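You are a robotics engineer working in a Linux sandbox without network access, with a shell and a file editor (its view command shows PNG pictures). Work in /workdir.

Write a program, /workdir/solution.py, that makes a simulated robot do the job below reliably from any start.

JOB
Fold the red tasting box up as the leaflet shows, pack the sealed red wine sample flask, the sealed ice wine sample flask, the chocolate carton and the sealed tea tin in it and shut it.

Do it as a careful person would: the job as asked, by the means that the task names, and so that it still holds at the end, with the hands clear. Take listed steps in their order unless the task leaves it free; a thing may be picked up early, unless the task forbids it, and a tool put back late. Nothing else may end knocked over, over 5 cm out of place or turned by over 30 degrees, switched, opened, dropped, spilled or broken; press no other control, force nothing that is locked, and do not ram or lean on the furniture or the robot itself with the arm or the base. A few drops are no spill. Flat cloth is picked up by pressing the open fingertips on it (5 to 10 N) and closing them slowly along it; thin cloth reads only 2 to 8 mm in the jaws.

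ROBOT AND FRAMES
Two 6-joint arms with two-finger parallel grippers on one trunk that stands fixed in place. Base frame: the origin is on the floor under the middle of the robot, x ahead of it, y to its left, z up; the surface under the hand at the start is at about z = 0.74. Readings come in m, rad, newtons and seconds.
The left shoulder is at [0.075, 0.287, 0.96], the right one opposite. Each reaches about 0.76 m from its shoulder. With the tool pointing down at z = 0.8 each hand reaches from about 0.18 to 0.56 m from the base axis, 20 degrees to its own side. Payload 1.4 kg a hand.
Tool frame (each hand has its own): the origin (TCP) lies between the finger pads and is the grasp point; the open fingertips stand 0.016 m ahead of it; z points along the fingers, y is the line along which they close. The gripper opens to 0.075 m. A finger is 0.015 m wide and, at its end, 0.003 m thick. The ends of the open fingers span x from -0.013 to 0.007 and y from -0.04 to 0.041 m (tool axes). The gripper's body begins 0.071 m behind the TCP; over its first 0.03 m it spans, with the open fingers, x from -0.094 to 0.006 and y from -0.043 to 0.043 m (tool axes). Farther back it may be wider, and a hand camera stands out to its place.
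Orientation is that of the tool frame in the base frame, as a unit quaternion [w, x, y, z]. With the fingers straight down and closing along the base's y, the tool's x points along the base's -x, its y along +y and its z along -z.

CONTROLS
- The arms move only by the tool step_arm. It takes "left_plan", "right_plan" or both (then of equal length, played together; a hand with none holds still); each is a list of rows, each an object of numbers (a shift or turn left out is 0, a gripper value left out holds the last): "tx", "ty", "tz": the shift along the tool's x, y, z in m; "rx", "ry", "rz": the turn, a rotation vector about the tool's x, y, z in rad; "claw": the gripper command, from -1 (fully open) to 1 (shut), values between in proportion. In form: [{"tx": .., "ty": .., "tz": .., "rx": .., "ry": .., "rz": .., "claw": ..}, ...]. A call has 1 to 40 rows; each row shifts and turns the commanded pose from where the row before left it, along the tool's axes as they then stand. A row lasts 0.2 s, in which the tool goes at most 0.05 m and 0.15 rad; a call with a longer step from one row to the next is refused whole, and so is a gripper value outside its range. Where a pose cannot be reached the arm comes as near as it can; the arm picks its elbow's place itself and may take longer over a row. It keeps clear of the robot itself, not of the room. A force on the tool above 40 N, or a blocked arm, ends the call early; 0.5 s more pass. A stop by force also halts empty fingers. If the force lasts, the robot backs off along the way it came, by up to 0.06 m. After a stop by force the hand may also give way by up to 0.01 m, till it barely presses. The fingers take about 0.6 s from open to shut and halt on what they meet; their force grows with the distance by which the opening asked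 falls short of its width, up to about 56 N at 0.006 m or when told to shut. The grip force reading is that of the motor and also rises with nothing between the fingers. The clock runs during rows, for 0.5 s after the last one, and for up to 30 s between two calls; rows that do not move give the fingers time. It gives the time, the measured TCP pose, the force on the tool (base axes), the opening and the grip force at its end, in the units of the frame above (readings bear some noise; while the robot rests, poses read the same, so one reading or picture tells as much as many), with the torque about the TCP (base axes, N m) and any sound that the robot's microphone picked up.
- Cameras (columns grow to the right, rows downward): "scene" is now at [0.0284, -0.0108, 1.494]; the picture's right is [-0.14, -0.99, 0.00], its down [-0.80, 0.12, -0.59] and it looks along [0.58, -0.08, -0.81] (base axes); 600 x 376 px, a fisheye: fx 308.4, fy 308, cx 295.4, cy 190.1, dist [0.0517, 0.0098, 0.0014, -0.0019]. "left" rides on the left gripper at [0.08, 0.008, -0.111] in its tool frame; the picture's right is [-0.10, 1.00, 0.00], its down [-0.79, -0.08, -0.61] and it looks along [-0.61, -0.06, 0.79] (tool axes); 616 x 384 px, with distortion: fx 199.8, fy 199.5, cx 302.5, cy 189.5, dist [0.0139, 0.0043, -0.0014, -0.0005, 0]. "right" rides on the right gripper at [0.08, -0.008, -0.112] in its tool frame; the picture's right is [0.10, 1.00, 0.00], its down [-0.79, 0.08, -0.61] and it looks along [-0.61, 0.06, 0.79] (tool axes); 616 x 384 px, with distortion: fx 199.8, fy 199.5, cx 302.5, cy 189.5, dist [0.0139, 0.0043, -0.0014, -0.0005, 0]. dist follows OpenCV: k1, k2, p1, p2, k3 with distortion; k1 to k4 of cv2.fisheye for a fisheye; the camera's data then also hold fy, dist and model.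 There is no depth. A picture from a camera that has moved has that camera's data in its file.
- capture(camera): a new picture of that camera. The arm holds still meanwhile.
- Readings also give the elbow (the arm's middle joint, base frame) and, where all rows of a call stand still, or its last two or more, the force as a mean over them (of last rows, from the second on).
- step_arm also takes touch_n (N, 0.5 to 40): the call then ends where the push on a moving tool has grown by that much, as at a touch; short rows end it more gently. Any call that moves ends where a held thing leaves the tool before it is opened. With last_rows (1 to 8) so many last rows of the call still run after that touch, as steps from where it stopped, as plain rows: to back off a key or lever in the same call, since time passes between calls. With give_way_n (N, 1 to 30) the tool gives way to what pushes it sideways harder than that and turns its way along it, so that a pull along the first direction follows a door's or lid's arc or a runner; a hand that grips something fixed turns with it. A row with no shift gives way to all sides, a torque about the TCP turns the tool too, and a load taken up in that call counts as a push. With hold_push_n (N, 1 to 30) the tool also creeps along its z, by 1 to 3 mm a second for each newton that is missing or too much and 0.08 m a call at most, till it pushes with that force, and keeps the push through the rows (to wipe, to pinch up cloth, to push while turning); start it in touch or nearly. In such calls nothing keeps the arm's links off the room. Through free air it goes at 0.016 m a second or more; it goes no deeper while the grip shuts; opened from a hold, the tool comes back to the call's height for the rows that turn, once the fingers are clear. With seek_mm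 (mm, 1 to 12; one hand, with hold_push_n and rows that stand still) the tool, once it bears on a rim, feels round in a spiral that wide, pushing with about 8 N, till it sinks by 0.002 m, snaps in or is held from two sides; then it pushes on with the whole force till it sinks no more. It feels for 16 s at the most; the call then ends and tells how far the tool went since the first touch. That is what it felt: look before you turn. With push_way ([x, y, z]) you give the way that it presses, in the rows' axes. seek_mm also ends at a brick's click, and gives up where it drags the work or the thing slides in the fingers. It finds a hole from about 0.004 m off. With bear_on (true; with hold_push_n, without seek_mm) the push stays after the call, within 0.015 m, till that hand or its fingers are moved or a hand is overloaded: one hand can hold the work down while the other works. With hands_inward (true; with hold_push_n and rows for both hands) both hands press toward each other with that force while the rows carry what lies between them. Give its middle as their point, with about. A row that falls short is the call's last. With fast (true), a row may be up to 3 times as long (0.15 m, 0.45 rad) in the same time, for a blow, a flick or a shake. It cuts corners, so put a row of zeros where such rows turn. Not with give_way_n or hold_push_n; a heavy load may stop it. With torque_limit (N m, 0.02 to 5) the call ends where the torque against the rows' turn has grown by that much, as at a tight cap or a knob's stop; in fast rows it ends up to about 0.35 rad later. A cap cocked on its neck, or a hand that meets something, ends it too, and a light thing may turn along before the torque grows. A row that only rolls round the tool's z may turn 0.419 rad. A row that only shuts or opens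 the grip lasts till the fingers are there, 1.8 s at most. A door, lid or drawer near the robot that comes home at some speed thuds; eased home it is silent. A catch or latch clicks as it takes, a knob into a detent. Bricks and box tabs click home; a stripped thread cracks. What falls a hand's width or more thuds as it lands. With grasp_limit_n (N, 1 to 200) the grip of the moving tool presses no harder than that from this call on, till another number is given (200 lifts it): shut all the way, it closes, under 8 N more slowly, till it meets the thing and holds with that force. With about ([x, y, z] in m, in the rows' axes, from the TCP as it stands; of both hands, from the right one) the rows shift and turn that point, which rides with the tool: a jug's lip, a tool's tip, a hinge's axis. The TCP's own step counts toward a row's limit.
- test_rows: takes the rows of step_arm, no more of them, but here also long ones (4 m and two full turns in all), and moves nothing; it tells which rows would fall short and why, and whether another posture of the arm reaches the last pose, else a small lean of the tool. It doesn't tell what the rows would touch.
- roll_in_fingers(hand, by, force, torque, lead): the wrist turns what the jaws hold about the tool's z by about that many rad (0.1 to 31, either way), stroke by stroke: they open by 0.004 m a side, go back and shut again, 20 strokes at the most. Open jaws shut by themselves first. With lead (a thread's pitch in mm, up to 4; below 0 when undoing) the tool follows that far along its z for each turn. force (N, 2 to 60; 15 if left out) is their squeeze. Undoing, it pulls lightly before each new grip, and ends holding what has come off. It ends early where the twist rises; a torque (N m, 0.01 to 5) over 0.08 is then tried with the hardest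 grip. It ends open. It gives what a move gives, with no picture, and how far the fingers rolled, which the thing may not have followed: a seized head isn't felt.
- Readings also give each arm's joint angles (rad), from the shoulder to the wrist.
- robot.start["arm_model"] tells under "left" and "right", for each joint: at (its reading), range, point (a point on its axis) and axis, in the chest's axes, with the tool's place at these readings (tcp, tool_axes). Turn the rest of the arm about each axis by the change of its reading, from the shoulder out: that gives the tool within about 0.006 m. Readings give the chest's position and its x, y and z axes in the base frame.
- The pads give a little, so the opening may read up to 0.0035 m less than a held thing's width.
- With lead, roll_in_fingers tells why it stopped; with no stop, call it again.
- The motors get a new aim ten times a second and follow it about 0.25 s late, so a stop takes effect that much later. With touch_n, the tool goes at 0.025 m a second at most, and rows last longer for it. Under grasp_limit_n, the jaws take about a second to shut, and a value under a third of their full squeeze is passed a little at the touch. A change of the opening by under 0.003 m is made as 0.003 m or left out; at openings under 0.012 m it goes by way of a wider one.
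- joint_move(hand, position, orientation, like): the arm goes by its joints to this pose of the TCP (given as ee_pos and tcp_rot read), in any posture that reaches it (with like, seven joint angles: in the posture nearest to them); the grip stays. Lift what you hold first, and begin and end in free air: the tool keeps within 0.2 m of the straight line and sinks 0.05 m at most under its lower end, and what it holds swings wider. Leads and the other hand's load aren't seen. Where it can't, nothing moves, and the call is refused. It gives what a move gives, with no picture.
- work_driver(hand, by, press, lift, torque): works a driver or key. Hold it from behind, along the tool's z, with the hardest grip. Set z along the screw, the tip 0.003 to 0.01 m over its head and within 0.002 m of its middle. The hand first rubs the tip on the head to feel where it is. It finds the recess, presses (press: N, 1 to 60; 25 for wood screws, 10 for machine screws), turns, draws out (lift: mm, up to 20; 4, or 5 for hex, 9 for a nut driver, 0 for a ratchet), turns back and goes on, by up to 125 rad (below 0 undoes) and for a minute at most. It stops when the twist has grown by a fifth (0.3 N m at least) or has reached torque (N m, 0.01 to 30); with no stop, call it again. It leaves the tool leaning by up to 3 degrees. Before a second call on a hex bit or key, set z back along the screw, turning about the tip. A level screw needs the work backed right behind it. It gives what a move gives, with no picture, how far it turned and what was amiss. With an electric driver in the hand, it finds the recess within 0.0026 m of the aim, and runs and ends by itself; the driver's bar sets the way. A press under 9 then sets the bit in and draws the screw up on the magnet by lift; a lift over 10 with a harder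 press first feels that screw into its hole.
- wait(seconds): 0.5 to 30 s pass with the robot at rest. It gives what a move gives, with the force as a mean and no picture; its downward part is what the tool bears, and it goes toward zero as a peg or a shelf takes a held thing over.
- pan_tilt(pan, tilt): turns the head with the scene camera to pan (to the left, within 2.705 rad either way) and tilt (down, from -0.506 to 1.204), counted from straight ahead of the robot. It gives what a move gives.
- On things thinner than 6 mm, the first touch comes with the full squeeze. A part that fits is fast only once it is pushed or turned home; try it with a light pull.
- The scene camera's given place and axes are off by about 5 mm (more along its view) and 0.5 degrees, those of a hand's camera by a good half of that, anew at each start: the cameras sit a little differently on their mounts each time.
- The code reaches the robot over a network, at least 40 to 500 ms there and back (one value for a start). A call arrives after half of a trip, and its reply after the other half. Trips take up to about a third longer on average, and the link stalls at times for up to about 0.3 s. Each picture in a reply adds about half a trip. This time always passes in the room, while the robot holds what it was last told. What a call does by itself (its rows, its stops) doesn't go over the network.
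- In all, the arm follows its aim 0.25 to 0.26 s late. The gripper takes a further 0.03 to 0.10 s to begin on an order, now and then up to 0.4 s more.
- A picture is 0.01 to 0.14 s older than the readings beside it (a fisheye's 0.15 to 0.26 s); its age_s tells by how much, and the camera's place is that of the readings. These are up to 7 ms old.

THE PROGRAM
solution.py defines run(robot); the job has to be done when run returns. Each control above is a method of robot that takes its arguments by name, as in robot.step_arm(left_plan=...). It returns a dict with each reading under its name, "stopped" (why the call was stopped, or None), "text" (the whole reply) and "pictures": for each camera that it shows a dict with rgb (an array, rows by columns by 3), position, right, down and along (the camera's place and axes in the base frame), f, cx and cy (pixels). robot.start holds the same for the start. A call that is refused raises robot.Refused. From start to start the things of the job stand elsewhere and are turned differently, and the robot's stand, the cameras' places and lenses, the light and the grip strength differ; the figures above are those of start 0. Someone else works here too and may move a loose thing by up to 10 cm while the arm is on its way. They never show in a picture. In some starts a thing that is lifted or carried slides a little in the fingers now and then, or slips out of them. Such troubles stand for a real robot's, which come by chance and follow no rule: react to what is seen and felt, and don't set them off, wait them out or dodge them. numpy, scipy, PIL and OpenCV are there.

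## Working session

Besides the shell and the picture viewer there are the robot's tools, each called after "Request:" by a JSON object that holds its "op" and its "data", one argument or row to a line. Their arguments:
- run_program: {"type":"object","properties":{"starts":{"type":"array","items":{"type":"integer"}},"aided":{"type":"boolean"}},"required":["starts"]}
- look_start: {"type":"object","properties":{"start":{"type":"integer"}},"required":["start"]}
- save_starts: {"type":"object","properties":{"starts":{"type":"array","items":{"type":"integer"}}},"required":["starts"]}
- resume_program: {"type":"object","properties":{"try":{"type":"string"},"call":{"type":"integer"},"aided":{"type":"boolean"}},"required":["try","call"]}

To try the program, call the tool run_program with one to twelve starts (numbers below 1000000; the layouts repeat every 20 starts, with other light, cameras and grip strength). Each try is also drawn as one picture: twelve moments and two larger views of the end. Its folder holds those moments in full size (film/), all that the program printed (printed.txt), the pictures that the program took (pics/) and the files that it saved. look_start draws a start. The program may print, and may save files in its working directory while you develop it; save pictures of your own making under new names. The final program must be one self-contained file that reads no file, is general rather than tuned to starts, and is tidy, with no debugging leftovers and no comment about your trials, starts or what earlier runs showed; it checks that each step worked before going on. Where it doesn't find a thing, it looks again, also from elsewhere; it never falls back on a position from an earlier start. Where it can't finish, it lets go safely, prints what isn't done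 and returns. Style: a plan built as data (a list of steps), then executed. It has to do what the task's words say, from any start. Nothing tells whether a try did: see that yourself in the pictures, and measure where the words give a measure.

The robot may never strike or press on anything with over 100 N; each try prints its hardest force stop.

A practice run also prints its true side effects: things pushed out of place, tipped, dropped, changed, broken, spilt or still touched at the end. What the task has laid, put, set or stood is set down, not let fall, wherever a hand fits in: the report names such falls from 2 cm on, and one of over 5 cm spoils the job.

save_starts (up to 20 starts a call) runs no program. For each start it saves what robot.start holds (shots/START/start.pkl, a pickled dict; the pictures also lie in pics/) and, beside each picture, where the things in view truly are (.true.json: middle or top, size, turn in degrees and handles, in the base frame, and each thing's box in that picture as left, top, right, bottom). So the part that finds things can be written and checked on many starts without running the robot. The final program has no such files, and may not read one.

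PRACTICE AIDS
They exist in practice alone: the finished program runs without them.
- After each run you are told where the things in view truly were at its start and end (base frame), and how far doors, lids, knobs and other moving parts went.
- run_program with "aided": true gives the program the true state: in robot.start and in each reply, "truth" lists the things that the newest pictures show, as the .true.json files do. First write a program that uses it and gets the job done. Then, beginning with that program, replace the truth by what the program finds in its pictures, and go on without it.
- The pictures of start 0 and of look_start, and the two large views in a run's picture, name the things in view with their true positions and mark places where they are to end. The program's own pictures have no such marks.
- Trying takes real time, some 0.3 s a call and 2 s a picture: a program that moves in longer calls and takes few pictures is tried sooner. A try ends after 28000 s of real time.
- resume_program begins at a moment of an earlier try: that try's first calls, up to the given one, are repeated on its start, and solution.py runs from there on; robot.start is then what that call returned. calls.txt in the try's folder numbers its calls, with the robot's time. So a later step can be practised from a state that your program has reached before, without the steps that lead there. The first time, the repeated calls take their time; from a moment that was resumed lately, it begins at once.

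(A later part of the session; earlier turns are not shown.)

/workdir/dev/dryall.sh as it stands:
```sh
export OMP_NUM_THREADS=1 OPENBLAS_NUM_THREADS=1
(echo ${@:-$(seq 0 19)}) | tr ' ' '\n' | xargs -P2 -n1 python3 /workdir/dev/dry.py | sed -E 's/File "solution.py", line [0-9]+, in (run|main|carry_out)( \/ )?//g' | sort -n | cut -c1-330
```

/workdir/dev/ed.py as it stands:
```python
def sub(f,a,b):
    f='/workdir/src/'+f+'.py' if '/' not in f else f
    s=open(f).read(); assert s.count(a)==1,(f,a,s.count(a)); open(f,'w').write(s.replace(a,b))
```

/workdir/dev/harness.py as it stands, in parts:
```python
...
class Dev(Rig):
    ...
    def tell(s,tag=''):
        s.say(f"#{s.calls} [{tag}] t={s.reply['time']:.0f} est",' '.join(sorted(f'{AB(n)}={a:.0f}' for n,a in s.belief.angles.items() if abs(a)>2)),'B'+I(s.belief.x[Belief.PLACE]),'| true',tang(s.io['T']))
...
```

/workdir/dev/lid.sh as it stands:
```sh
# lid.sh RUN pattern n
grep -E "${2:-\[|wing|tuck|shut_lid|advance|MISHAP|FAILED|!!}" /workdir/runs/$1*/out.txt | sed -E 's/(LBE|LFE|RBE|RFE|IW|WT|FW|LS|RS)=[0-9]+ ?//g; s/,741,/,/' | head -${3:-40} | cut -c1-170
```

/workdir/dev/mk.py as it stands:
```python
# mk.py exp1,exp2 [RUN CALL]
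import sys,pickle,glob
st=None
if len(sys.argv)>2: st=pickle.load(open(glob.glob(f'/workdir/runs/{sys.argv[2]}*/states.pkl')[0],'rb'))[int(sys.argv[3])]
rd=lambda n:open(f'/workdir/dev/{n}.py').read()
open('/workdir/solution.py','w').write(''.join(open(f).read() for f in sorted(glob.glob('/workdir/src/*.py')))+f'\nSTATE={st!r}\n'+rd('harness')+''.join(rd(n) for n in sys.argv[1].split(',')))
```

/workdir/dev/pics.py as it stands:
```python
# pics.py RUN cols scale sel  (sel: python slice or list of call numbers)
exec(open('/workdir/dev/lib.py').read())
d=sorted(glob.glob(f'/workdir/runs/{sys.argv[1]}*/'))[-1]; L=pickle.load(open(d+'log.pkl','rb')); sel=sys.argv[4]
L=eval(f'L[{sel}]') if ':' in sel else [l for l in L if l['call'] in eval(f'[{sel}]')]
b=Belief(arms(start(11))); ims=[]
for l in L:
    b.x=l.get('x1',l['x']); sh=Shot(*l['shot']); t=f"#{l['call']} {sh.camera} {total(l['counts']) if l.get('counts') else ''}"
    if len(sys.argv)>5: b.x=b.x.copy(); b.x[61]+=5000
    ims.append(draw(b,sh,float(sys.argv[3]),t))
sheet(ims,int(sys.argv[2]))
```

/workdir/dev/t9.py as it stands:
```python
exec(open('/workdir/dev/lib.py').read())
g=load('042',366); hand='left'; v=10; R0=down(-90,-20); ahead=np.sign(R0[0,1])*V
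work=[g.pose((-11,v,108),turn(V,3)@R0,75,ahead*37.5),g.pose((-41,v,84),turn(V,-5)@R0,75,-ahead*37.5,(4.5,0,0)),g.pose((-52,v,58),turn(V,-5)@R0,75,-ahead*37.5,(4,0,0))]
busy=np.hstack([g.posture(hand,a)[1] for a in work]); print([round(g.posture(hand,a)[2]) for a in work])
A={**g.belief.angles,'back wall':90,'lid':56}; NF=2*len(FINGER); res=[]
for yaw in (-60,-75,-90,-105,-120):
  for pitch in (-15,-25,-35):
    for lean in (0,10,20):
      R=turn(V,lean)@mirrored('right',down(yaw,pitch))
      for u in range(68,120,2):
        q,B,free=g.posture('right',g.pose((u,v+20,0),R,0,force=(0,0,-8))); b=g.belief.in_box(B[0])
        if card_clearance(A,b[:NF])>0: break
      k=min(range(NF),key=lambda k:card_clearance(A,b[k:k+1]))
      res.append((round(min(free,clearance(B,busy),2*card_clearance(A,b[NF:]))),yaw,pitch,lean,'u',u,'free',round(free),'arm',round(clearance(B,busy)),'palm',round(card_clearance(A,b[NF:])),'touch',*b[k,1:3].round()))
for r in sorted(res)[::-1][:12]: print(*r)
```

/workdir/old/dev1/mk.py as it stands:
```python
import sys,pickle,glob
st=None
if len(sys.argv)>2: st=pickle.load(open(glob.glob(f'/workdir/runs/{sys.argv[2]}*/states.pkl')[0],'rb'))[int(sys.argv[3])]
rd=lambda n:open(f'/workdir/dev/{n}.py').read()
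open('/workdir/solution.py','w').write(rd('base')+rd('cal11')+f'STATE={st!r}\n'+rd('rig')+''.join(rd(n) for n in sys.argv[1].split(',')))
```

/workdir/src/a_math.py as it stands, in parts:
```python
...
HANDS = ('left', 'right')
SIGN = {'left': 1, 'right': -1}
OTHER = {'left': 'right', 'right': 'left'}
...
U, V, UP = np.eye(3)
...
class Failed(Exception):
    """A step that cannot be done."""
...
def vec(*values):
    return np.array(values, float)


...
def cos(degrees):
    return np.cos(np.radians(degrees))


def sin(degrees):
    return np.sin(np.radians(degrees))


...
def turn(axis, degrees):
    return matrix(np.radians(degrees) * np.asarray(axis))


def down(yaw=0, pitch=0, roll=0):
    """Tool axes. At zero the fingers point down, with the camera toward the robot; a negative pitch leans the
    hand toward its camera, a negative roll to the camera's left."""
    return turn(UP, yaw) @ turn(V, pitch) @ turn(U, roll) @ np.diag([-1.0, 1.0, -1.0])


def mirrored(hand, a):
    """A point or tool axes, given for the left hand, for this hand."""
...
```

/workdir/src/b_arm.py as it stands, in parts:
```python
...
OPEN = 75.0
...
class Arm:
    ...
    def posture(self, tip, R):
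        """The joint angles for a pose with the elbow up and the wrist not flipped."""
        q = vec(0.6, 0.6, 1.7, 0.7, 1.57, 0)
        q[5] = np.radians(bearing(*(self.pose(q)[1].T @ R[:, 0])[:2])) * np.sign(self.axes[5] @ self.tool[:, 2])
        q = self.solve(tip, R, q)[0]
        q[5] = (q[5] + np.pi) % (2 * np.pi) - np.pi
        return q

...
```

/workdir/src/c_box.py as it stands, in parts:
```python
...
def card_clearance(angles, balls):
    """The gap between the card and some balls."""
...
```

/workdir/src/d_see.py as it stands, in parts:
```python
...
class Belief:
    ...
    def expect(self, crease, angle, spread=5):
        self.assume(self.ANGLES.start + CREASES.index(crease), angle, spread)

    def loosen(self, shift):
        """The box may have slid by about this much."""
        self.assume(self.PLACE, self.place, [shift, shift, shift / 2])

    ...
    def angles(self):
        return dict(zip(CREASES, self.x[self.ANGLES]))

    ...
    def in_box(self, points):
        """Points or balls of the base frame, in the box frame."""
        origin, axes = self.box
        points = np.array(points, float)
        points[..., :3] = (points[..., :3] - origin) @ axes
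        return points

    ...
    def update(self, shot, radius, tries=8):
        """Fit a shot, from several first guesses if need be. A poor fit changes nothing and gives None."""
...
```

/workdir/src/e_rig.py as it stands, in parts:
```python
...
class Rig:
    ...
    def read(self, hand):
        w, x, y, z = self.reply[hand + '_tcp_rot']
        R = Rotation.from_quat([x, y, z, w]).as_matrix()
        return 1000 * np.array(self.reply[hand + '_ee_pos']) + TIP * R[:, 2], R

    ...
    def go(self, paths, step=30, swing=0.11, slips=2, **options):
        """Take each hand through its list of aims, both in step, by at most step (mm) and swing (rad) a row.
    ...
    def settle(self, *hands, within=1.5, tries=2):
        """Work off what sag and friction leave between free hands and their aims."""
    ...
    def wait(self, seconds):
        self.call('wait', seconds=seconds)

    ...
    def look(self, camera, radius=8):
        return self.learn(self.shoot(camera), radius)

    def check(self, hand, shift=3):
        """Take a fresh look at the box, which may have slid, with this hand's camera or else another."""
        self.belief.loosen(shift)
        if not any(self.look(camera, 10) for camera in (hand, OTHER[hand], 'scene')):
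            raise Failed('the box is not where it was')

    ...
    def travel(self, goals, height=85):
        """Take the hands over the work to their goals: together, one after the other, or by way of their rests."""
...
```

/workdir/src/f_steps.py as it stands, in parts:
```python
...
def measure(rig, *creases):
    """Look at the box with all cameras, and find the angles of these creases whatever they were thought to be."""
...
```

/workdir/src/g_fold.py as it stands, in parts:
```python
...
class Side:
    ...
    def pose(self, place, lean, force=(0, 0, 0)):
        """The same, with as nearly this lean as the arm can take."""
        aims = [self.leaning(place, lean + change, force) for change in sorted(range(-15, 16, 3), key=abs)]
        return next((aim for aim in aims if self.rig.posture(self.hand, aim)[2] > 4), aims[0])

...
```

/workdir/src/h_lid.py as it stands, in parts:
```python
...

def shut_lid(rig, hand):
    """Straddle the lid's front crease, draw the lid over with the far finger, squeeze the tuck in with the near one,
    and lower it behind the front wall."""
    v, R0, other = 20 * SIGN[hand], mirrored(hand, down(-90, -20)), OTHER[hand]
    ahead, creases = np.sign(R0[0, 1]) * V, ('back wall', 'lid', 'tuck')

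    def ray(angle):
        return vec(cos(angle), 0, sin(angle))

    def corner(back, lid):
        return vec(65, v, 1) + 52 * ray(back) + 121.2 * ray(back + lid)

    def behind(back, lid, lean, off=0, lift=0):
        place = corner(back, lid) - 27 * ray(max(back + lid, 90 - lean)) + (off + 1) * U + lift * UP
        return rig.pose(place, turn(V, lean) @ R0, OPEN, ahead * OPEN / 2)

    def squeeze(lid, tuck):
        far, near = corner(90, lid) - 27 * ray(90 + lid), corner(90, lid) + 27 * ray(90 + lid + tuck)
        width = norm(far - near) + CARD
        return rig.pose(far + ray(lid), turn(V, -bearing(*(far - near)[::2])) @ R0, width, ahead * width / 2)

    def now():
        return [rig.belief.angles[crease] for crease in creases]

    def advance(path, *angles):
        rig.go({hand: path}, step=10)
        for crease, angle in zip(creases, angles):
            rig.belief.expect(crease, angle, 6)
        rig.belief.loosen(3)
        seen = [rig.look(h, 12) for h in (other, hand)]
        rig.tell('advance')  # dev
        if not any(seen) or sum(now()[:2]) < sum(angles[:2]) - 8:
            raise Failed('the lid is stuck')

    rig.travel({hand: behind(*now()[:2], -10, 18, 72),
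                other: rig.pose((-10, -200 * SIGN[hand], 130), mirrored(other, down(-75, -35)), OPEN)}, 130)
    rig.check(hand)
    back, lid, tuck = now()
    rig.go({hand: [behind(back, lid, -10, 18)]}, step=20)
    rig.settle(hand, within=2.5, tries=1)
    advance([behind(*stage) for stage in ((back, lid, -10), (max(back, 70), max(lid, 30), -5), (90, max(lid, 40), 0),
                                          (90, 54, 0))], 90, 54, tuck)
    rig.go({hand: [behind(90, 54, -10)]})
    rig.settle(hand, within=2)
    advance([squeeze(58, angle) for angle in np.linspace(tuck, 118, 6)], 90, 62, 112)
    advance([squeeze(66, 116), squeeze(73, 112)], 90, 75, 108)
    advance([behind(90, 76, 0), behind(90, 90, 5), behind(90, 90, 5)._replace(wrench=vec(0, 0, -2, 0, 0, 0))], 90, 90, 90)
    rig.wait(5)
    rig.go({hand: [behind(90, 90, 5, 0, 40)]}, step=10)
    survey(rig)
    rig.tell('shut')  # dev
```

```bash
cd /workdir; sed -i 's/R0=down(-90,-20)/R0=down(-90,-28)/; s/turn(V,-5)/turn(V,-16)/g; s/turn(V,3)/turn(V,0)/; s/(-60,-75,-90,-105,-120)/(-90,-100,-110)/; s/(-15,-25,-35)/(-30,-35,-38)/; s/(0,10,20):/(10,15,20):/; s/\[:12\]/[:8]/' dev/t9.py; cat >> dev/t9.py <<'EOF'
for a,ang in zip(work,((54,62),(60,118),(74,106))):
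    b=g.belief.in_box(g.posture(hand,a)[1][0]); print(round(card_clearance({**A,'lid':ang[0],'tuck':ang[1]},b[NF:])), b[NF+29].round())
a=g.pose((-29,v,53),turn(V,5)@R0,75,ahead*37.5); b=g.belief.in_box(g.posture(hand,a)[1][0]); print(round(card_clearance({**A,'lid':90,'tuck':90},b[NF:])), b[NF+29].round())
EOF
python3 dev/t9.py
```

```text
[102, 102, 102]
23 -100 -35 20 u 68 free 39 arm 23 palm 13 touch 25.0 0.0
22 -100 -38 20 u 68 free 24 arm 26 palm 11 touch 25.0 0.0
21 -100 -35 15 u 74 free 47 arm 21 palm 13 touch 1.0 50.0
19 -100 -38 15 u 72 free 31 arm 21 palm 9 touch -1.0 48.0
18 -110 -35 15 u 70 free 34 arm 18 palm 14 touch 33.0 7.0
18 -110 -38 15 u 70 free 18 arm 20 palm 12 touch 33.0 7.0
17 -100 -38 10 u 78 free 38 arm 17 palm 8 touch -1.0 49.0
16 -100 -35 10 u 78 free 53 arm 16 palm 10 touch 1.0 50.0
44 [-48. 151. 186.  20.]
37 [-26. 151. 169.  20.]
39 [-37. 151. 143.  20.]
61 [-60. 151. 134.  20.]
```

```bash
cd /workdir; python3 - <<'EOF'
s=open('src/h_lid.py').read()
new='''def shut_lid(rig, hand):
    """Straddle the lid's front crease and draw the lid over with the far finger. While the other hand backs the box,
    push the tuck in with the near finger and lower it behind the front wall. Then press the lid down."""
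    s, other, creases = SIGN[hand], OTHER[hand], ('back wall', 'lid', 'tuck')
    R0 = mirrored(hand, down(-90, -28))
    ahead = np.sign(R0[0, 1]) * V

    def ray(angle):
        return vec(cos(angle), 0, sin(angle))

    def corner(back, lid):
        return vec(65, 10 * s, 1) + 52 * ray(back) + 121.2 * ray(back + lid)

    def on_lid(back, lid, lean, off=0, lift=0):
        place = corner(back, lid) - 27 * ray(max(back + lid, 90 - lean)) + (off + 1) * U + lift * UP
        return rig.pose(place, turn(V, lean) @ R0, OPEN, ahead * OPEN / 2)

    def on_tuck(lid, tuck, lean, width, push):
        inward = ray(180 + lid + tuck)
        return rig.pose(corner(89, lid + 1) + 28 * ray(90 + lid + tuck) - inward, turn(V, lean) @ R0, width,
                        -ahead * width / 2, push * inward)

    def backing(u, z, force=0):
        return rig.pose((u, 18 * s, z), turn(V, 20) @ mirrored(other, down(-100, -35)), 0, force=-force * UP)

    def now():
        return [rig.belief.angles[crease] for crease in creases]

    def advance(path, cameras, *angles):
        rig.go({hand: path}, step=8)
        for crease, angle, spread in zip(creases, angles, (3, 8, 12)):
            rig.belief.expect(crease, angle, spread)
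        rig.belief.loosen(4)
        seen = [rig.look(camera, 14) for camera in cameras]
        rig.tell('advance')  # dev
        if not any(seen) or sum(now()[:2]) < sum(angles[:2]) - 9:
            raise Failed('the lid is stuck')

    def tuck_clears_wall(push):
        advance([on_tuck(58, 118, -16, OPEN, push)], [hand], 89, 60, 110)
        return (corner(*now()[:2]) + 45 * ray(sum(now())))[0] > -54

    lookout = rig.pose((-10, -200 * s, 130), mirrored(other, down(-75, -35)), OPEN)
    rig.travel({hand: on_lid(*now()[:2], -10, 18, 72), other: lookout}, 130)
    rig.check(hand)
    back, lid, tuck = now()
    rig.go({hand: [on_lid(back, lid, -10, 18)]}, step=20)
    rig.settle(hand, within=2.5, tries=1)
    stages = [(back, lid, -10), (max(back, 70), max(lid, 30), -5), (90, max(lid, 40), -5), (90, 54, -5)]
    advance([on_lid(*stage) for stage in stages], [other, hand], 90, 54, tuck)
    rig.go({other: [backing(130, 100), backing(110, 30), backing(78, 8)]}, step=20)
    rig.settle(*HANDS, within=2.5, tries=1)
    rig.go({other: [backing(69, 3), backing(69, 1, 8)]}, step=6)
    rig.check(hand)
    rig.go({hand: [on_tuck(54, tuck - 8, 0, 52, 0), on_tuck(55, tuck + 8, -3, 52, 0.6), on_tuck(56, 85, -10, 54, 1.6),
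                   on_tuck(57, 100, -16, 62, 2.5)]}, step=5)
    if not any(tuck_clears_wall(push) for push in (3.5, 5, 6.5)):
        raise Failed('the tuck does not go in')
    rig.go({hand: [on_tuck(66, 114, -16, OPEN, 3.5), on_tuck(74, 107, -16, OPEN, 3)]}, step=6)
    rig.go({hand: [on_lid(90, 76, -5), on_lid(90, 90, 5), on_lid(90, 90, 5)._replace(wrench=vec(0, 0, -2, 0, 0, 0))],
            other: [backing(70, 3), backing(110, 30)]}, step=8)
    rig.wait(15)
    rig.go({hand: [on_lid(90, 90, 5, 0, 40)], other: [backing(130, 100)]}, step=10)
    for crease in creases:
        rig.belief.expect(crease, 90, 4)
    measure(rig, 'lid')
    rig.tell('shut')  # dev


'''
open('src/h_lid.py','w').write(s[:s.index('def shut_lid')]+new)
EOF
python3 dev/mk.py e9; sh dev/dryall.sh 0 14; tail -3 /tmp/dry/0/out.txt | cut -c1-200; python3 dev/mk.py e9 042 356
```

```text
0 66. 79.] 12 ; #307 MISHAP the right hand cannot reach [120.   2. 102.] ; #318 MISHAP the right hand cannot reach [120.   2. 102.] ; #329 MISHAP the right hand cannot reach [120.   2. 102.] ; #340 MISHAP the right hand cannot reach [120.   2. 102.] ; #345  <run_path>.Failed: 4 tries did not do it sim s 637
14 . 117.] 138 ; #301 MISHAP the right hand cannot reach [120.   2. 102.] ; #312 MISHAP the right hand cannot reach [120.   2. 102.] ; #323 MISHAP the right hand cannot reach [120.   2. 102.] ; #334 MISHAP the right hand cannot reach [120.   2. 102.] ; #339  <run_path>.Failed: 4 tries did not do it sim s 625
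#343 pinned l -48,10,105 e 0,0,0 F 0,1,0 w75 r -10,-200,130 e 0,0,0 F 0,-1,0 w75 | 
#344 go l -40,430,190 e 0,0,0 F 0,1,0 w75 r -40,-430,190 e 0,0,0 F 0,-1,0 w75 | 
#345 File "solution.py", line 1797, in run / File "solution.py", line 1804, in main / File "solution.py", line 1717, in carry_out <run_path>.Failed: 4 tries did not do it
```

```bash
cd /workdir; python3 - <<'EOF'
exec(open('dev/ed.py').read())
sub('h_lid','''        return rig.pose((u, 18 * s, z), turn(V, 20) @ mirrored(other, down(-100, -35)), 0, force=-force * UP)
''','''        R = turn(V, 20 - z / 5) @ mirrored(other, down(-100, -35))
        return rig.pose((u, (18 - 0.7 * z) * s, z), R, 0, force=-force * UP)
''')
EOF
python3 dev/mk.py e9; sh dev/dryall.sh 0 14; tail -1 /tmp/dry/0/out.txt | cut -c1-200; python3 dev/mk.py e9 042 356
```

```text
0 course [298. -33.  14.] [322. -46.   7.] [345. -60.   0.] cost 2.2 gaps [15. 32. 57. 66. 79.] 12 sim s 632
14 course [430. 129. -25.] [432.  50. -12.] [375.   0.   0.] cost 0.0 gaps [ -1.   6.  53.  80. 117.] 138 sim s 620
#321 [END] t=632 est BW=90 FW=90 IW=90 L=90 LBE=85 LFE=90 LS=90 LW=91 RBE=84 RFE=90 RS=90 RW=91 T=90 WT=90 B340,0,0 | true 
```

Request:
{"op": "resume_program", "data": {
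  "try": "042_start5",
  "call": 356,
  "aided": true
}}

```text
start 5: the program ran to its end; ended at 856 s after 44 calls; force stops 0; side effects: none; picture: runs/043_start5/film.png
truly, at the start (base frame, m): red tasting box middle [0.437, 0.126, 0.741], turned -83.0 degrees; sealed red wine sample flask middle [0.378, 0.318, 0.75], turned -91.0 degrees; red tasting box inside top [0.438, 0.126, 0.742], turned -83.0 degrees; sealed ice wine sample flask middle [0.594, 0.33, 0.75], turned -123.0 degrees; chocolate carton middle [0.279, -0.176, 0.75], turned -161.0 degrees; sealed tea tin middle [0.574, -0.07, 0.751], turned -41.0 degrees; red tasting box left front ear middle [0.33, 0.245, 0.741], turned to -0.0 degrees (shut 90.0, open 0.0); red tasting box right front ear middle [0.362, -0.016, 0.741], turned to -0.0 degrees (shut 90.0, open 0.0); red tasting box left side middle [0.421, 0.257, 0.741], turned to 0.0 degrees (shut 90.0, open 0.0); red tasting box wall top middle [0.319, 0.111, 0.741], turned to -0.0 degrees (shut 90.0, open 0.0); red tasting box front wall middle [0.347, 0.115, 0.741], turned to -0.0 degrees (shut 90.0, open 0.0); red tasting box inner wall middle [0.291, 0.108, 0.741], turned to -0.0 degrees (shut 90.0, open 0.0); red tasting box right side middle [0.453, -0.005, 0.741], turned to 0.0 degrees (shut 90.0, open 0.0); red tasting box left back ear middle [0.51, 0.268, 0.741], turned to 0.0 degrees (shut 90.0, open 0.0); red tasting box back wall middle [0.527, 0.137, 0.741], turned to -0.0 degrees (shut 90.0, open 0.0); red tasting box right back ear middle [0.542, 0.006, 0.741], turned to 0.0 degrees (shut 90.0, open 0.0)
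truly, at the end (base frame, m): red tasting box middle [0.323, 0.049, 0.741], turned -13.0 degrees; sealed red wine sample flask middle [0.239, 0.058, 0.752], turned -12.0 degrees; red tasting box inside top [0.323, 0.05, 0.742], turned -13.0 degrees; sealed ice wine sample flask middle [0.298, 0.064, 0.752], turned -19.0 degrees; chocolate carton middle [0.358, 0.021, 0.752], turned 75.0 degrees; sealed tea tin middle [0.368, 0.068, 0.753], turned 31.0 degrees; red tasting box lid flap middle [0.363, 0.226, 0.885], turned to 49.6 degrees (shut 90.0, open 0.0); red tasting box left lid wing middle [0.253, 0.202, 0.831], turned to 90.2 degrees (shut 90.0, open 0.0); red tasting box lid middle [0.355, 0.192, 0.816], turned to 20.1 degrees (shut 90.0, open 0.0); red tasting box right lid wing middle [0.453, 0.157, 0.831], turned to 89.8 degrees (shut 90.0, open 0.0); red tasting box left back ear middle [0.26, 0.129, 0.767], turned to 85.4 degrees (shut 90.0, open 0.0); red tasting box back wall middle [0.342, 0.134, 0.755], turned to 31.2 degrees (shut 90.0, open 0.0); red tasting box right back ear middle [0.414, 0.094, 0.767], turned to 85.4 degrees (shut 90.0, open 0.0); red tasting box left side middle [0.219, 0.072, 0.767], turned to 89.4 degrees (shut 90.0, open 0.0); red tasting box wall top middle [0.309, -0.012, 0.793], turned to 92.3 degrees (shut 90.0, open 0.0)
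truly, parts that move: red tasting box left front ear turns from 90 (shut) to 0 (open) degrees: -0 at the start, -0 to -0 on the way, -0 at the end; red tasting box right front ear turns from 90 (shut) to 0 (open) degrees: -0 at the start, -0 to 89.6 on the way, 89.6 at the end; red tasting box left side turns from 90 (shut) to 0 (open) degrees: 0 at the start, 0 to 91.5 on the way, 89.4 at the end; red tasting box wall top turns from 90 (shut) to 0 (open) degrees: -0 at the start, -0 to 92.3 on the way, 92.3 at the end; red tasting box front wall turns from 90 (shut) to 0 (open) degrees: -0 at the start, -0 to 89.5 on the way, 89.5 at the end; red tasting box inner wall turns from 90 (shut) to 0 (open) degrees: -0 at the start, -0 to 86.9 on the way, 86.9 at the end; red tasting box right side turns from 90 (shut) to 0 (open) degrees: 0 at the start, 0 to 91.1 on the way, 89.3 at the end; red tasting box left back ear turns from 90 (shut) to 0 (open) degrees: 0 at the start, 0 to 90 on the way, 85.4 at the end
```

```bash
cd /workdir; sh dev/lid.sh 043 "" 30
```

```text
#362 shut_lid l 139,9,114 e 0,-1,2 F 2,0,1 w75 | BW=40 L=27 LW=90 RW=90 T=62 B346,0,0,0
#363 advance l -45,8,106 e 3,-2,1 F 2,-2,0 w75 | BW=90 L=51 LW=90 RW=90 T=62 B346,0,0,0
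#365 [advance] t=785 est BW=91 L=50 LW=89 RW=88 T=63 B343,2,0 | true BW=90 L=51 LW=90 RW=90 T=62 B346,0,0,0
#366 shut_lid r 81,11,8 e 3,-1,0 F 2,1,1 w0 | BW=90 L=51 LW=90 RW=90 T=62 B346,0,0,0
#368 shut_lid r 75,12,4 e 6,-6,3 F 2,-1,11 w0 | BW=90 L=52 LW=90 T=62 B346,0,0,0
#370 shut_lid l -11,11,105 e 7,1,3 F 1,-1,1 w62 | BW=81 L=52 LW=90 T=82 B346,0,0,0
#371 advance l 11,9,110 e 15,-1,10 F 1,-1,1 w75 | BW=78 L=36 LW=90 RW=90 T=62 B346,0,0,0
#372 [advance] t=798 est BW=99 L=80 LW=89 RW=88 T=121 B344,3,0 | true BW=78 L=36 LW=90 RW=90 T=62 B346,0,0,0
#373 shut_lid l 6,6,85 e 21,-4,16 F 0,0,2 w75 | BW=80 L=46 LW=90 T=62 B346,0,0,0
#374 shut_lid l -17,-6,86 e 48,-16,29 F 3,2,10 w75 r 106,-1,25 e -4,2,-5 F -1,1,0 w0 | BW=72 L=50 LW=90 T=68 B316,-8,-1,0
#376 shut_lid l -50,5,99 e 15,-5,2 F 1,1,1 w75 r 125,-50,91 e -5,2,-9 F 4,0,0 w0 | BW=90 L=24 LW=90 RW=90 T=68 B291,-1,1,0
#380 MISHAP the box does not look as it should
#385 MISHAP the box does not look as it should
#390 MISHAP the box does not look as it should
#395 MISHAP the box does not look as it should
#400 MISHAP the box does not look as it should
```

```bash
cd /workdir; python3 dev/pics.py 043 2 0.9 369,372 raw
```

```text
(no output)
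```

View /workdir/view/a.jpg

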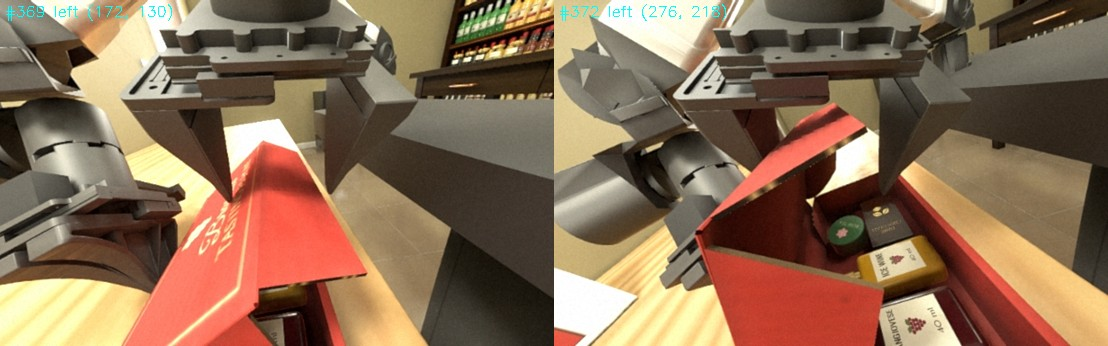

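```bash
cd /workdir; which gcc cc g++ clang; python3 -c "import numba" ; python3 -c "import mujoco"; cat > dev/sim2d.py <<'EOF'
# planar model of lid shutting. path rows: near tip u,z, lean(toward robot +), width, Fu, Fz
import numpy as np
R=np.radians
def dot(a,b): return (a*np.conj(b)).real
def params(n,seed=0,stop=True,**o):
    r=np.random.default_rng(seed); u=lambda a,b:r.uniform(a,b,n)
    p=dict(k=u(1,3)*57.3,mu=u(.5,1.3),mt=u(.4,1.1),T0=u(50,68),L0=u(24,40),off=r.normal(0,2.5,n)+1j*r.normal(0,2.5,n),dl=r.normal(0,1.5,n),ku=u(.13,.25),kz=u(.3,.5),fb=u(1.2,2.5),gap=u(0,6) if stop else u(500,501),fj=u(0,.7))
    p.update({k:np.full(n,v) for k,v in o.items()}); return p
def simulate(path,p,steps=260,A0=(90,50)):
    path=np.asarray(path,float); n=len(p['k'])
    if path.ndim==2: path=np.repeat(path[:,:,None],n,2)
    q=np.array([np.full(n,R(A0[0])),np.full(n,R(A0[1]+8)),R(p['T0'])]); q=np.cumsum(q,0); w=q*0
    sets=np.array([np.full(n,R(52)),R(p['L0']),R(p['T0'])]); h=np.zeros(n,complex); hv=h*0; b=np.zeros(n); bv=b*0
    ln=np.array([52,121.2,45])[:,None]; m=45.; kc=6.; ts={}; out=[]; peak=np.zeros(n); last=None
    rows=[path[0]]*steps+[a+(c-a)*(i+1)/steps for a,c in zip(path,path[1:]) for i in range(steps)]
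    for it,(nu,nz,lean,wd,fu,fz) in enumerate(rows):
        c=np.exp(1j*R(lean+p['dl'])); N=nu+1j*nz+p['off']+h; up=1j*c
        F=np.array([N-1.5*c+1.5*up,N-1.5*c+70*up,N+(wd+1.5)*c+1.5*up,N+(wd+1.5)*c+70*up]); FV=F-last if last is not None else F*0; last=F
        d=ln*np.exp(1j*q); P=65+.8j+b+np.cumsum(d,0); PV=bv+np.cumsum(1j*d*w,0)
        X=np.concatenate([P,F,[b-63+51j,b-63+0j]]); XV=np.concatenate([PV,FV,[bv+0j,bv+0j]])
        if it==0:
            C=np.array([(5,0,1,2.3,1),(5,1,2,2.3,1),(1,5,6,2.3,0),(3,1,2,2.3,1),(3,0,1,2.3,1),(2,3,4,2.3,0),(1,3,4,2.3,0),(2,7,8,3.6,2),(7,1,2,3.6,2),(3,7,8,4.3,1)])
            i,a,e=C[:,:3].astype(int).T; rad=C[:,3:4]; mu=np.array([p['mu'],p['mt'],np.full(n,.4)])[C[:,4].astype(int)]; ts=np.zeros((len(C),n)); E=np.eye(9)
        s=X[e]-X[a]; t=np.clip(dot(X[i]-X[a],s)/dot(s,s),0,1); g=X[i]-X[a]-t*s; dist=np.abs(g)+1e-9; nn=g/dist
        rv=XV[i]-XV[a]*(1-t)-XV[e]*t; fn=np.maximum(kc*(rad-dist)-6*dot(rv,nn),0)*(dist<rad)
        ts=np.clip(ts-3*dot(rv,1j*nn),-mu*fn,mu*fn); f=(fn+1j*ts)*nn
        G=E[i].T@f-E[a].T@(f*(1-t))-E[e].T@(f*t); G[:3]+=np.array([-.1j,-.11j,-.02j])[:,None]
        th=np.diff(q,axis=0,prepend=0); sets=np.maximum(sets,.52*th); tau=p['k']*(th-sets)
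        S=np.cumsum(G[2::-1],0)[::-1]; M=dot(S,1j*d)-tau; M[:2]+=tau[1:]
        A=np.degrees(q[1]); lo=np.interp(A,[115,133,140,150,157,180],[60,81,83,85,86,88]); sl=np.interp(A,[125,136,145,153,170],[1.1,.29,.2,.14,.09])
        ear=np.maximum(R(lo)-q[0],0)*kc*2700; M[0]+=ear-np.maximum(q[0]-R(90),0)*kc*2700; M[1]-=ear*sl+np.maximum(q[1]-R(183),0)*kc*14000
        w=.94*w+M/(m*ln**2); q=q+w
        fh=G[3:7].sum(0)+fu+1j*fz-p['ku']*h.real-1j*p['kz']*h.imag; hv=.92*hv+fh/m; hv*=np.maximum(1-p['fj']/m/(np.abs(hv)+1e-9),0); h=h+hv
        fb=S[0]+G[7:].sum(0); bv=.9*bv+(fb.real-2*np.maximum(b-p['gap'],0))/m; bv=np.sign(bv)*np.maximum(np.abs(bv)-(p['fb']-.4*np.minimum(fb.imag,0))/m,0); b=b+bv
        peak=np.maximum(peak,np.abs(fb))
        if (it+1)%steps==0: out.append(np.array([*np.degrees(th),P[2].real-b,P[2].imag,h.real,h.imag,b,fb.real]))
    return np.array(out),peak
def from_far(u,z,lean,w=75): return (u-w*np.cos(R(lean)),z-w*np.sin(R(lean)),lean,w,0,0)
ray=lambda a:np.exp(1j*R(a)); corner=lambda B,L:65+1j+52*ray(B)+121.2*ray(B+L)
def on_lid(L,lean,r=27): f=corner(90,L)-r*ray(90+L)+1; return from_far(f.real,f.imag,lean)
def report(out,peak):
    for o in out: print(' '.join(f'{n}={np.median(x):.0f}[{np.percentile(x,5):.0f},{np.percentile(x,95):.0f}]' for n,x in zip('B L T eu ez hu hz box F'.split(),o)))
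    print('ok',((out[-1][3]>-61)&(out[-1][4]<45)).mean(),'peak',np.percentile(peak,95).round(1))
if __name__=='__main__':
    def sq(L,T):
        f,n=corner(90,L)-27*ray(90+L),corner(90,L)+27*ray(90+L+T); g=f+ray(L); return from_far(g.real,g.imag,np.degrees(np.angle(f-n)),abs(f-n)+1.6)
    report(*simulate([on_lid(54,10),sq(58,62),sq(58,90),sq(58,118),sq(66,116),sq(73,112),on_lid(76,0),on_lid(90,-5)],params(200,stop=False,T0=62)))
    def ot(L,T,lean,w,f): i=ray(180+L+T); n=corner(89,L+1)+28*ray(90+L+T)-i; return (n.real,n.imag,lean,w,f*i.real,f*i.imag)
    report(*simulate([on_lid(54,5),ot(54,55,0,52,0),ot(55,71,3,52,.6),ot(56,85,10,54,1.6),ot(57,100,16,62,2.5),ot(58,118,16,75,3.5)],params(200,T0=62)))
EOF
time OMP_NUM_THREADS=1 python3 dev/sim2d.py
```

```text
B=84[83,87] L=60[58,62] T=62[62,63] eu=-69[-73,-66] ez=102[96,107] hu=0[0,1] hz=1[0,1] box=0[0,0] F=-0[-0,-0]
B=85[84,88] L=62[60,64] T=62[62,62] eu=-72[-76,-69] ez=95[89,101] hu=0[0,2] hz=1[0,2] box=0[0,0] F=-0[-1,-0]
B=85[84,85] L=64[61,66] T=75[70,81] eu=-65[-70,-61] ez=85[79,91] hu=-1[-3,0] hz=1[0,2] box=0[0,0] F=0[-0,1]
B=85[84,85] L=64[62,66] T=99[86,107] eu=-51[-60,-44] ez=76[70,81] hu=-2[-7,0] hz=2[1,4] box=0[0,0] F=1[-0,2]
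B=86[85,86] L=70[68,73] T=96[81,106] eu=-56[-66,-47] ez=60[54,66] hu=-4[-9,-0] hz=2[1,4] box=0[0,0] F=1[0,2]
B=86[86,87] L=76[73,79] T=91[76,101] eu=-60[-70,-52] ez=47[41,54] hu=-5[-10,-1] hz=3[1,8] box=0[0,0] F=1[0,2]
B=86[86,87] L=78[75,80] T=91[60,91] eu=-60[-81,-60] ez=46[37,61] hu=-1[-3,0] hz=4[2,7] box=0[0,0] F=0[-0,1]
B=88[87,90] L=89[85,93] T=83[47,87] eu=-60[-89,-59] ez=17[6,33] hu=-3[-5,-1] hz=5[3,12] box=0[0,0] F=1[0,1]
ok 0.58 peak 5.6
B=84[83,87] L=60[58,62] T=62[62,63] eu=-69[-73,-66] ez=102[96,108] hu=0[0,1] hz=1[0,1] box=0[0,0] F=-0[-0,-0]
B=83[82,85] L=57[55,59] T=63[63,65] eu=-63[-67,-60] ez=111[105,117] hu=0[0,2] hz=0[0,1] box=0[0,0] F=-0[-0,0]
B=83[83,84] L=59[57,61] T=68[63,73] eu=-64[-68,-60] ez=104[98,108] hu=0[-1,1] hz=1[0,2] box=0[0,0] F=0[0,1]
B=83[83,84] L=60[58,62] T=81[76,86] eu=-58[-62,-53] ez=94[88,100] hu=1[-0,3] hz=0[-1,1] box=0[0,0] F=1[1,1]
B=83[83,84] L=60[58,63] T=94[89,102] eu=-50[-55,-45] ez=87[80,93] hu=2[0,5] hz=0[-1,1] box=0[0,0] F=2[1,2]
B=83[82,84] L=59[57,62] T=108[101,119] eu=-39[-46,-31] ez=84[77,91] hu=5[2,9] hz=3[1,4] box=0[0,4] F=2[2,3]
ok 0.0 peak 3.8which: no gcc in (/usr/local/sbin:/usr/local/bin:/usr/sbin:/usr/bin:/sbin:/bin)
which: no cc in (/usr/local/sbin:/usr/local/bin:/usr/sbin:/usr/bin:/sbin:/bin)
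which: no g++ in (/usr/local/sbin:/usr/local/bin:/usr/sbin:/usr/bin:/sbin:/bin)
which: no clang in (/usr/local/sbin:/usr/local/bin:/usr/sbin:/usr/bin:/sbin:/bin)
Traceback (most recent call last):
  File "<string>", line 1, in <module>
    import numba
ModuleNotFoundError: No module named 'numba'

real	0m1.444s
user	0m1.386s
sys	0m0.018s
```

```bash
cd /workdir; python3 - <<'EOF'
p='dev/sim2d.py'; s=open(p).read()
s=s.replace("A0=(90,50)","A0=(45,25)").replace("np.full(n,R(A0[1]+8))","R(p['L0']-4)").replace("[115,133,140,150,157,180],[60,81","[100,115,133,140,150,157,180],[20,60,81").replace("L0=u(24,40)","L0=u(24,34)")
s=s.replace("def report(","""def ol(B,L,lean,off=0): f=corner(B,L)-27*ray(max(B+L,90+lean))+1+off; return from_far(f.real,f.imag,lean)
DRAW=[ol(44,25,10,25),ol(44,25,10),ol(57,28,7),ol(70,30,5),ol(80,35,5),ol(90,40,5),ol(90,54,5)]
def report(""").replace("for o in out:","for o in out[len(DRAW):]:").replace("simulate([on_lid","simulate(DRAW+[on_lid")
open(p,'w').write(s)
EOF
OMP_NUM_THREADS=1 python3 dev/sim2d.py
```

```text
B=86[83,89] L=58[55,60] T=62[62,63] eu=-69[-74,-65] ez=105[99,110] hu=2[1,4] hz=1[0,2] box=0[-0,0] F=-0[-1,-0]
B=86[82,90] L=60[55,62] T=62[62,64] eu=-72[-77,-59] ez=97[91,119] hu=2[-0,3] hz=1[0,2] box=0[-0,2] F=-0[-1,-0]
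B=85[84,85] L=63[53,66] T=75[70,81] eu=-65[-70,-57] ez=86[80,112] hu=-1[-3,2] hz=2[-1,3] box=0[-0,3] F=0[0,1]
B=84[72,85] L=64[52,66] T=96[64,107] eu=-51[-60,-32] ez=76[71,143] hu=-2[-7,1] hz=2[-0,4] box=0[-0,3] F=1[-0,2]
B=86[68,86] L=70[48,72] T=94[64,106] eu=-56[-66,-13] ez=61[56,158] hu=-4[-9,-0] hz=2[-0,4] box=0[-0,3] F=1[0,2]
B=86[64,87] L=76[45,79] T=91[64,100] eu=-60[-70,4] ez=48[42,168] hu=-5[-10,-1] hz=3[-0,8] box=0[-0,3] F=1[0,2]
B=86[60,87] L=77[42,80] T=65[60,91] eu=-60[-81,20] ez=47[37,175] hu=-1[-3,0] hz=4[-0,6] box=0[-0,3] F=0[-0,1]
B=88[58,90] L=86[40,93] T=64[47,86] eu=-60[-89,33] ez=30[7,179] hu=-3[-5,-1] hz=5[-0,12] box=0[-0,3] F=1[0,1]
ok 0.495 peak 27.8
B=85[83,89] L=58[56,60] T=62[62,63] eu=-69[-74,-65] ez=105[99,110] hu=2[1,4] hz=1[0,2] box=0[-0,0] F=-0[-1,-0]
B=83[82,86] L=56[52,58] T=64[63,67] eu=-63[-67,-57] ez=113[107,121] hu=2[1,3] hz=1[0,2] box=0[-0,0] F=-0[-0,0]
B=83[82,84] L=59[56,61] T=69[62,73] eu=-63[-67,-56] ez=104[98,112] hu=1[-1,2] hz=1[0,3] box=0[-0,0] F=0[0,1]
B=83[82,84] L=59[56,62] T=81[74,86] eu=-57[-62,-51] ez=94[88,103] hu=1[0,4] hz=0[-1,2] box=0[-0,0] F=1[0,1]
B=83[82,84] L=60[56,62] T=94[86,102] eu=-50[-55,-42] ez=87[80,96] hu=2[0,8] hz=0[-1,2] box=0[-0,0] F=2[1,2]
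B=83[82,84] L=59[55,62] T=108[99,119] eu=-38[-45,-28] ez=85[77,93] hu=5[2,12] hz=3[1,4] box=0[-0,4] F=2[1,3]
ok 0.0 peak 6.1
```

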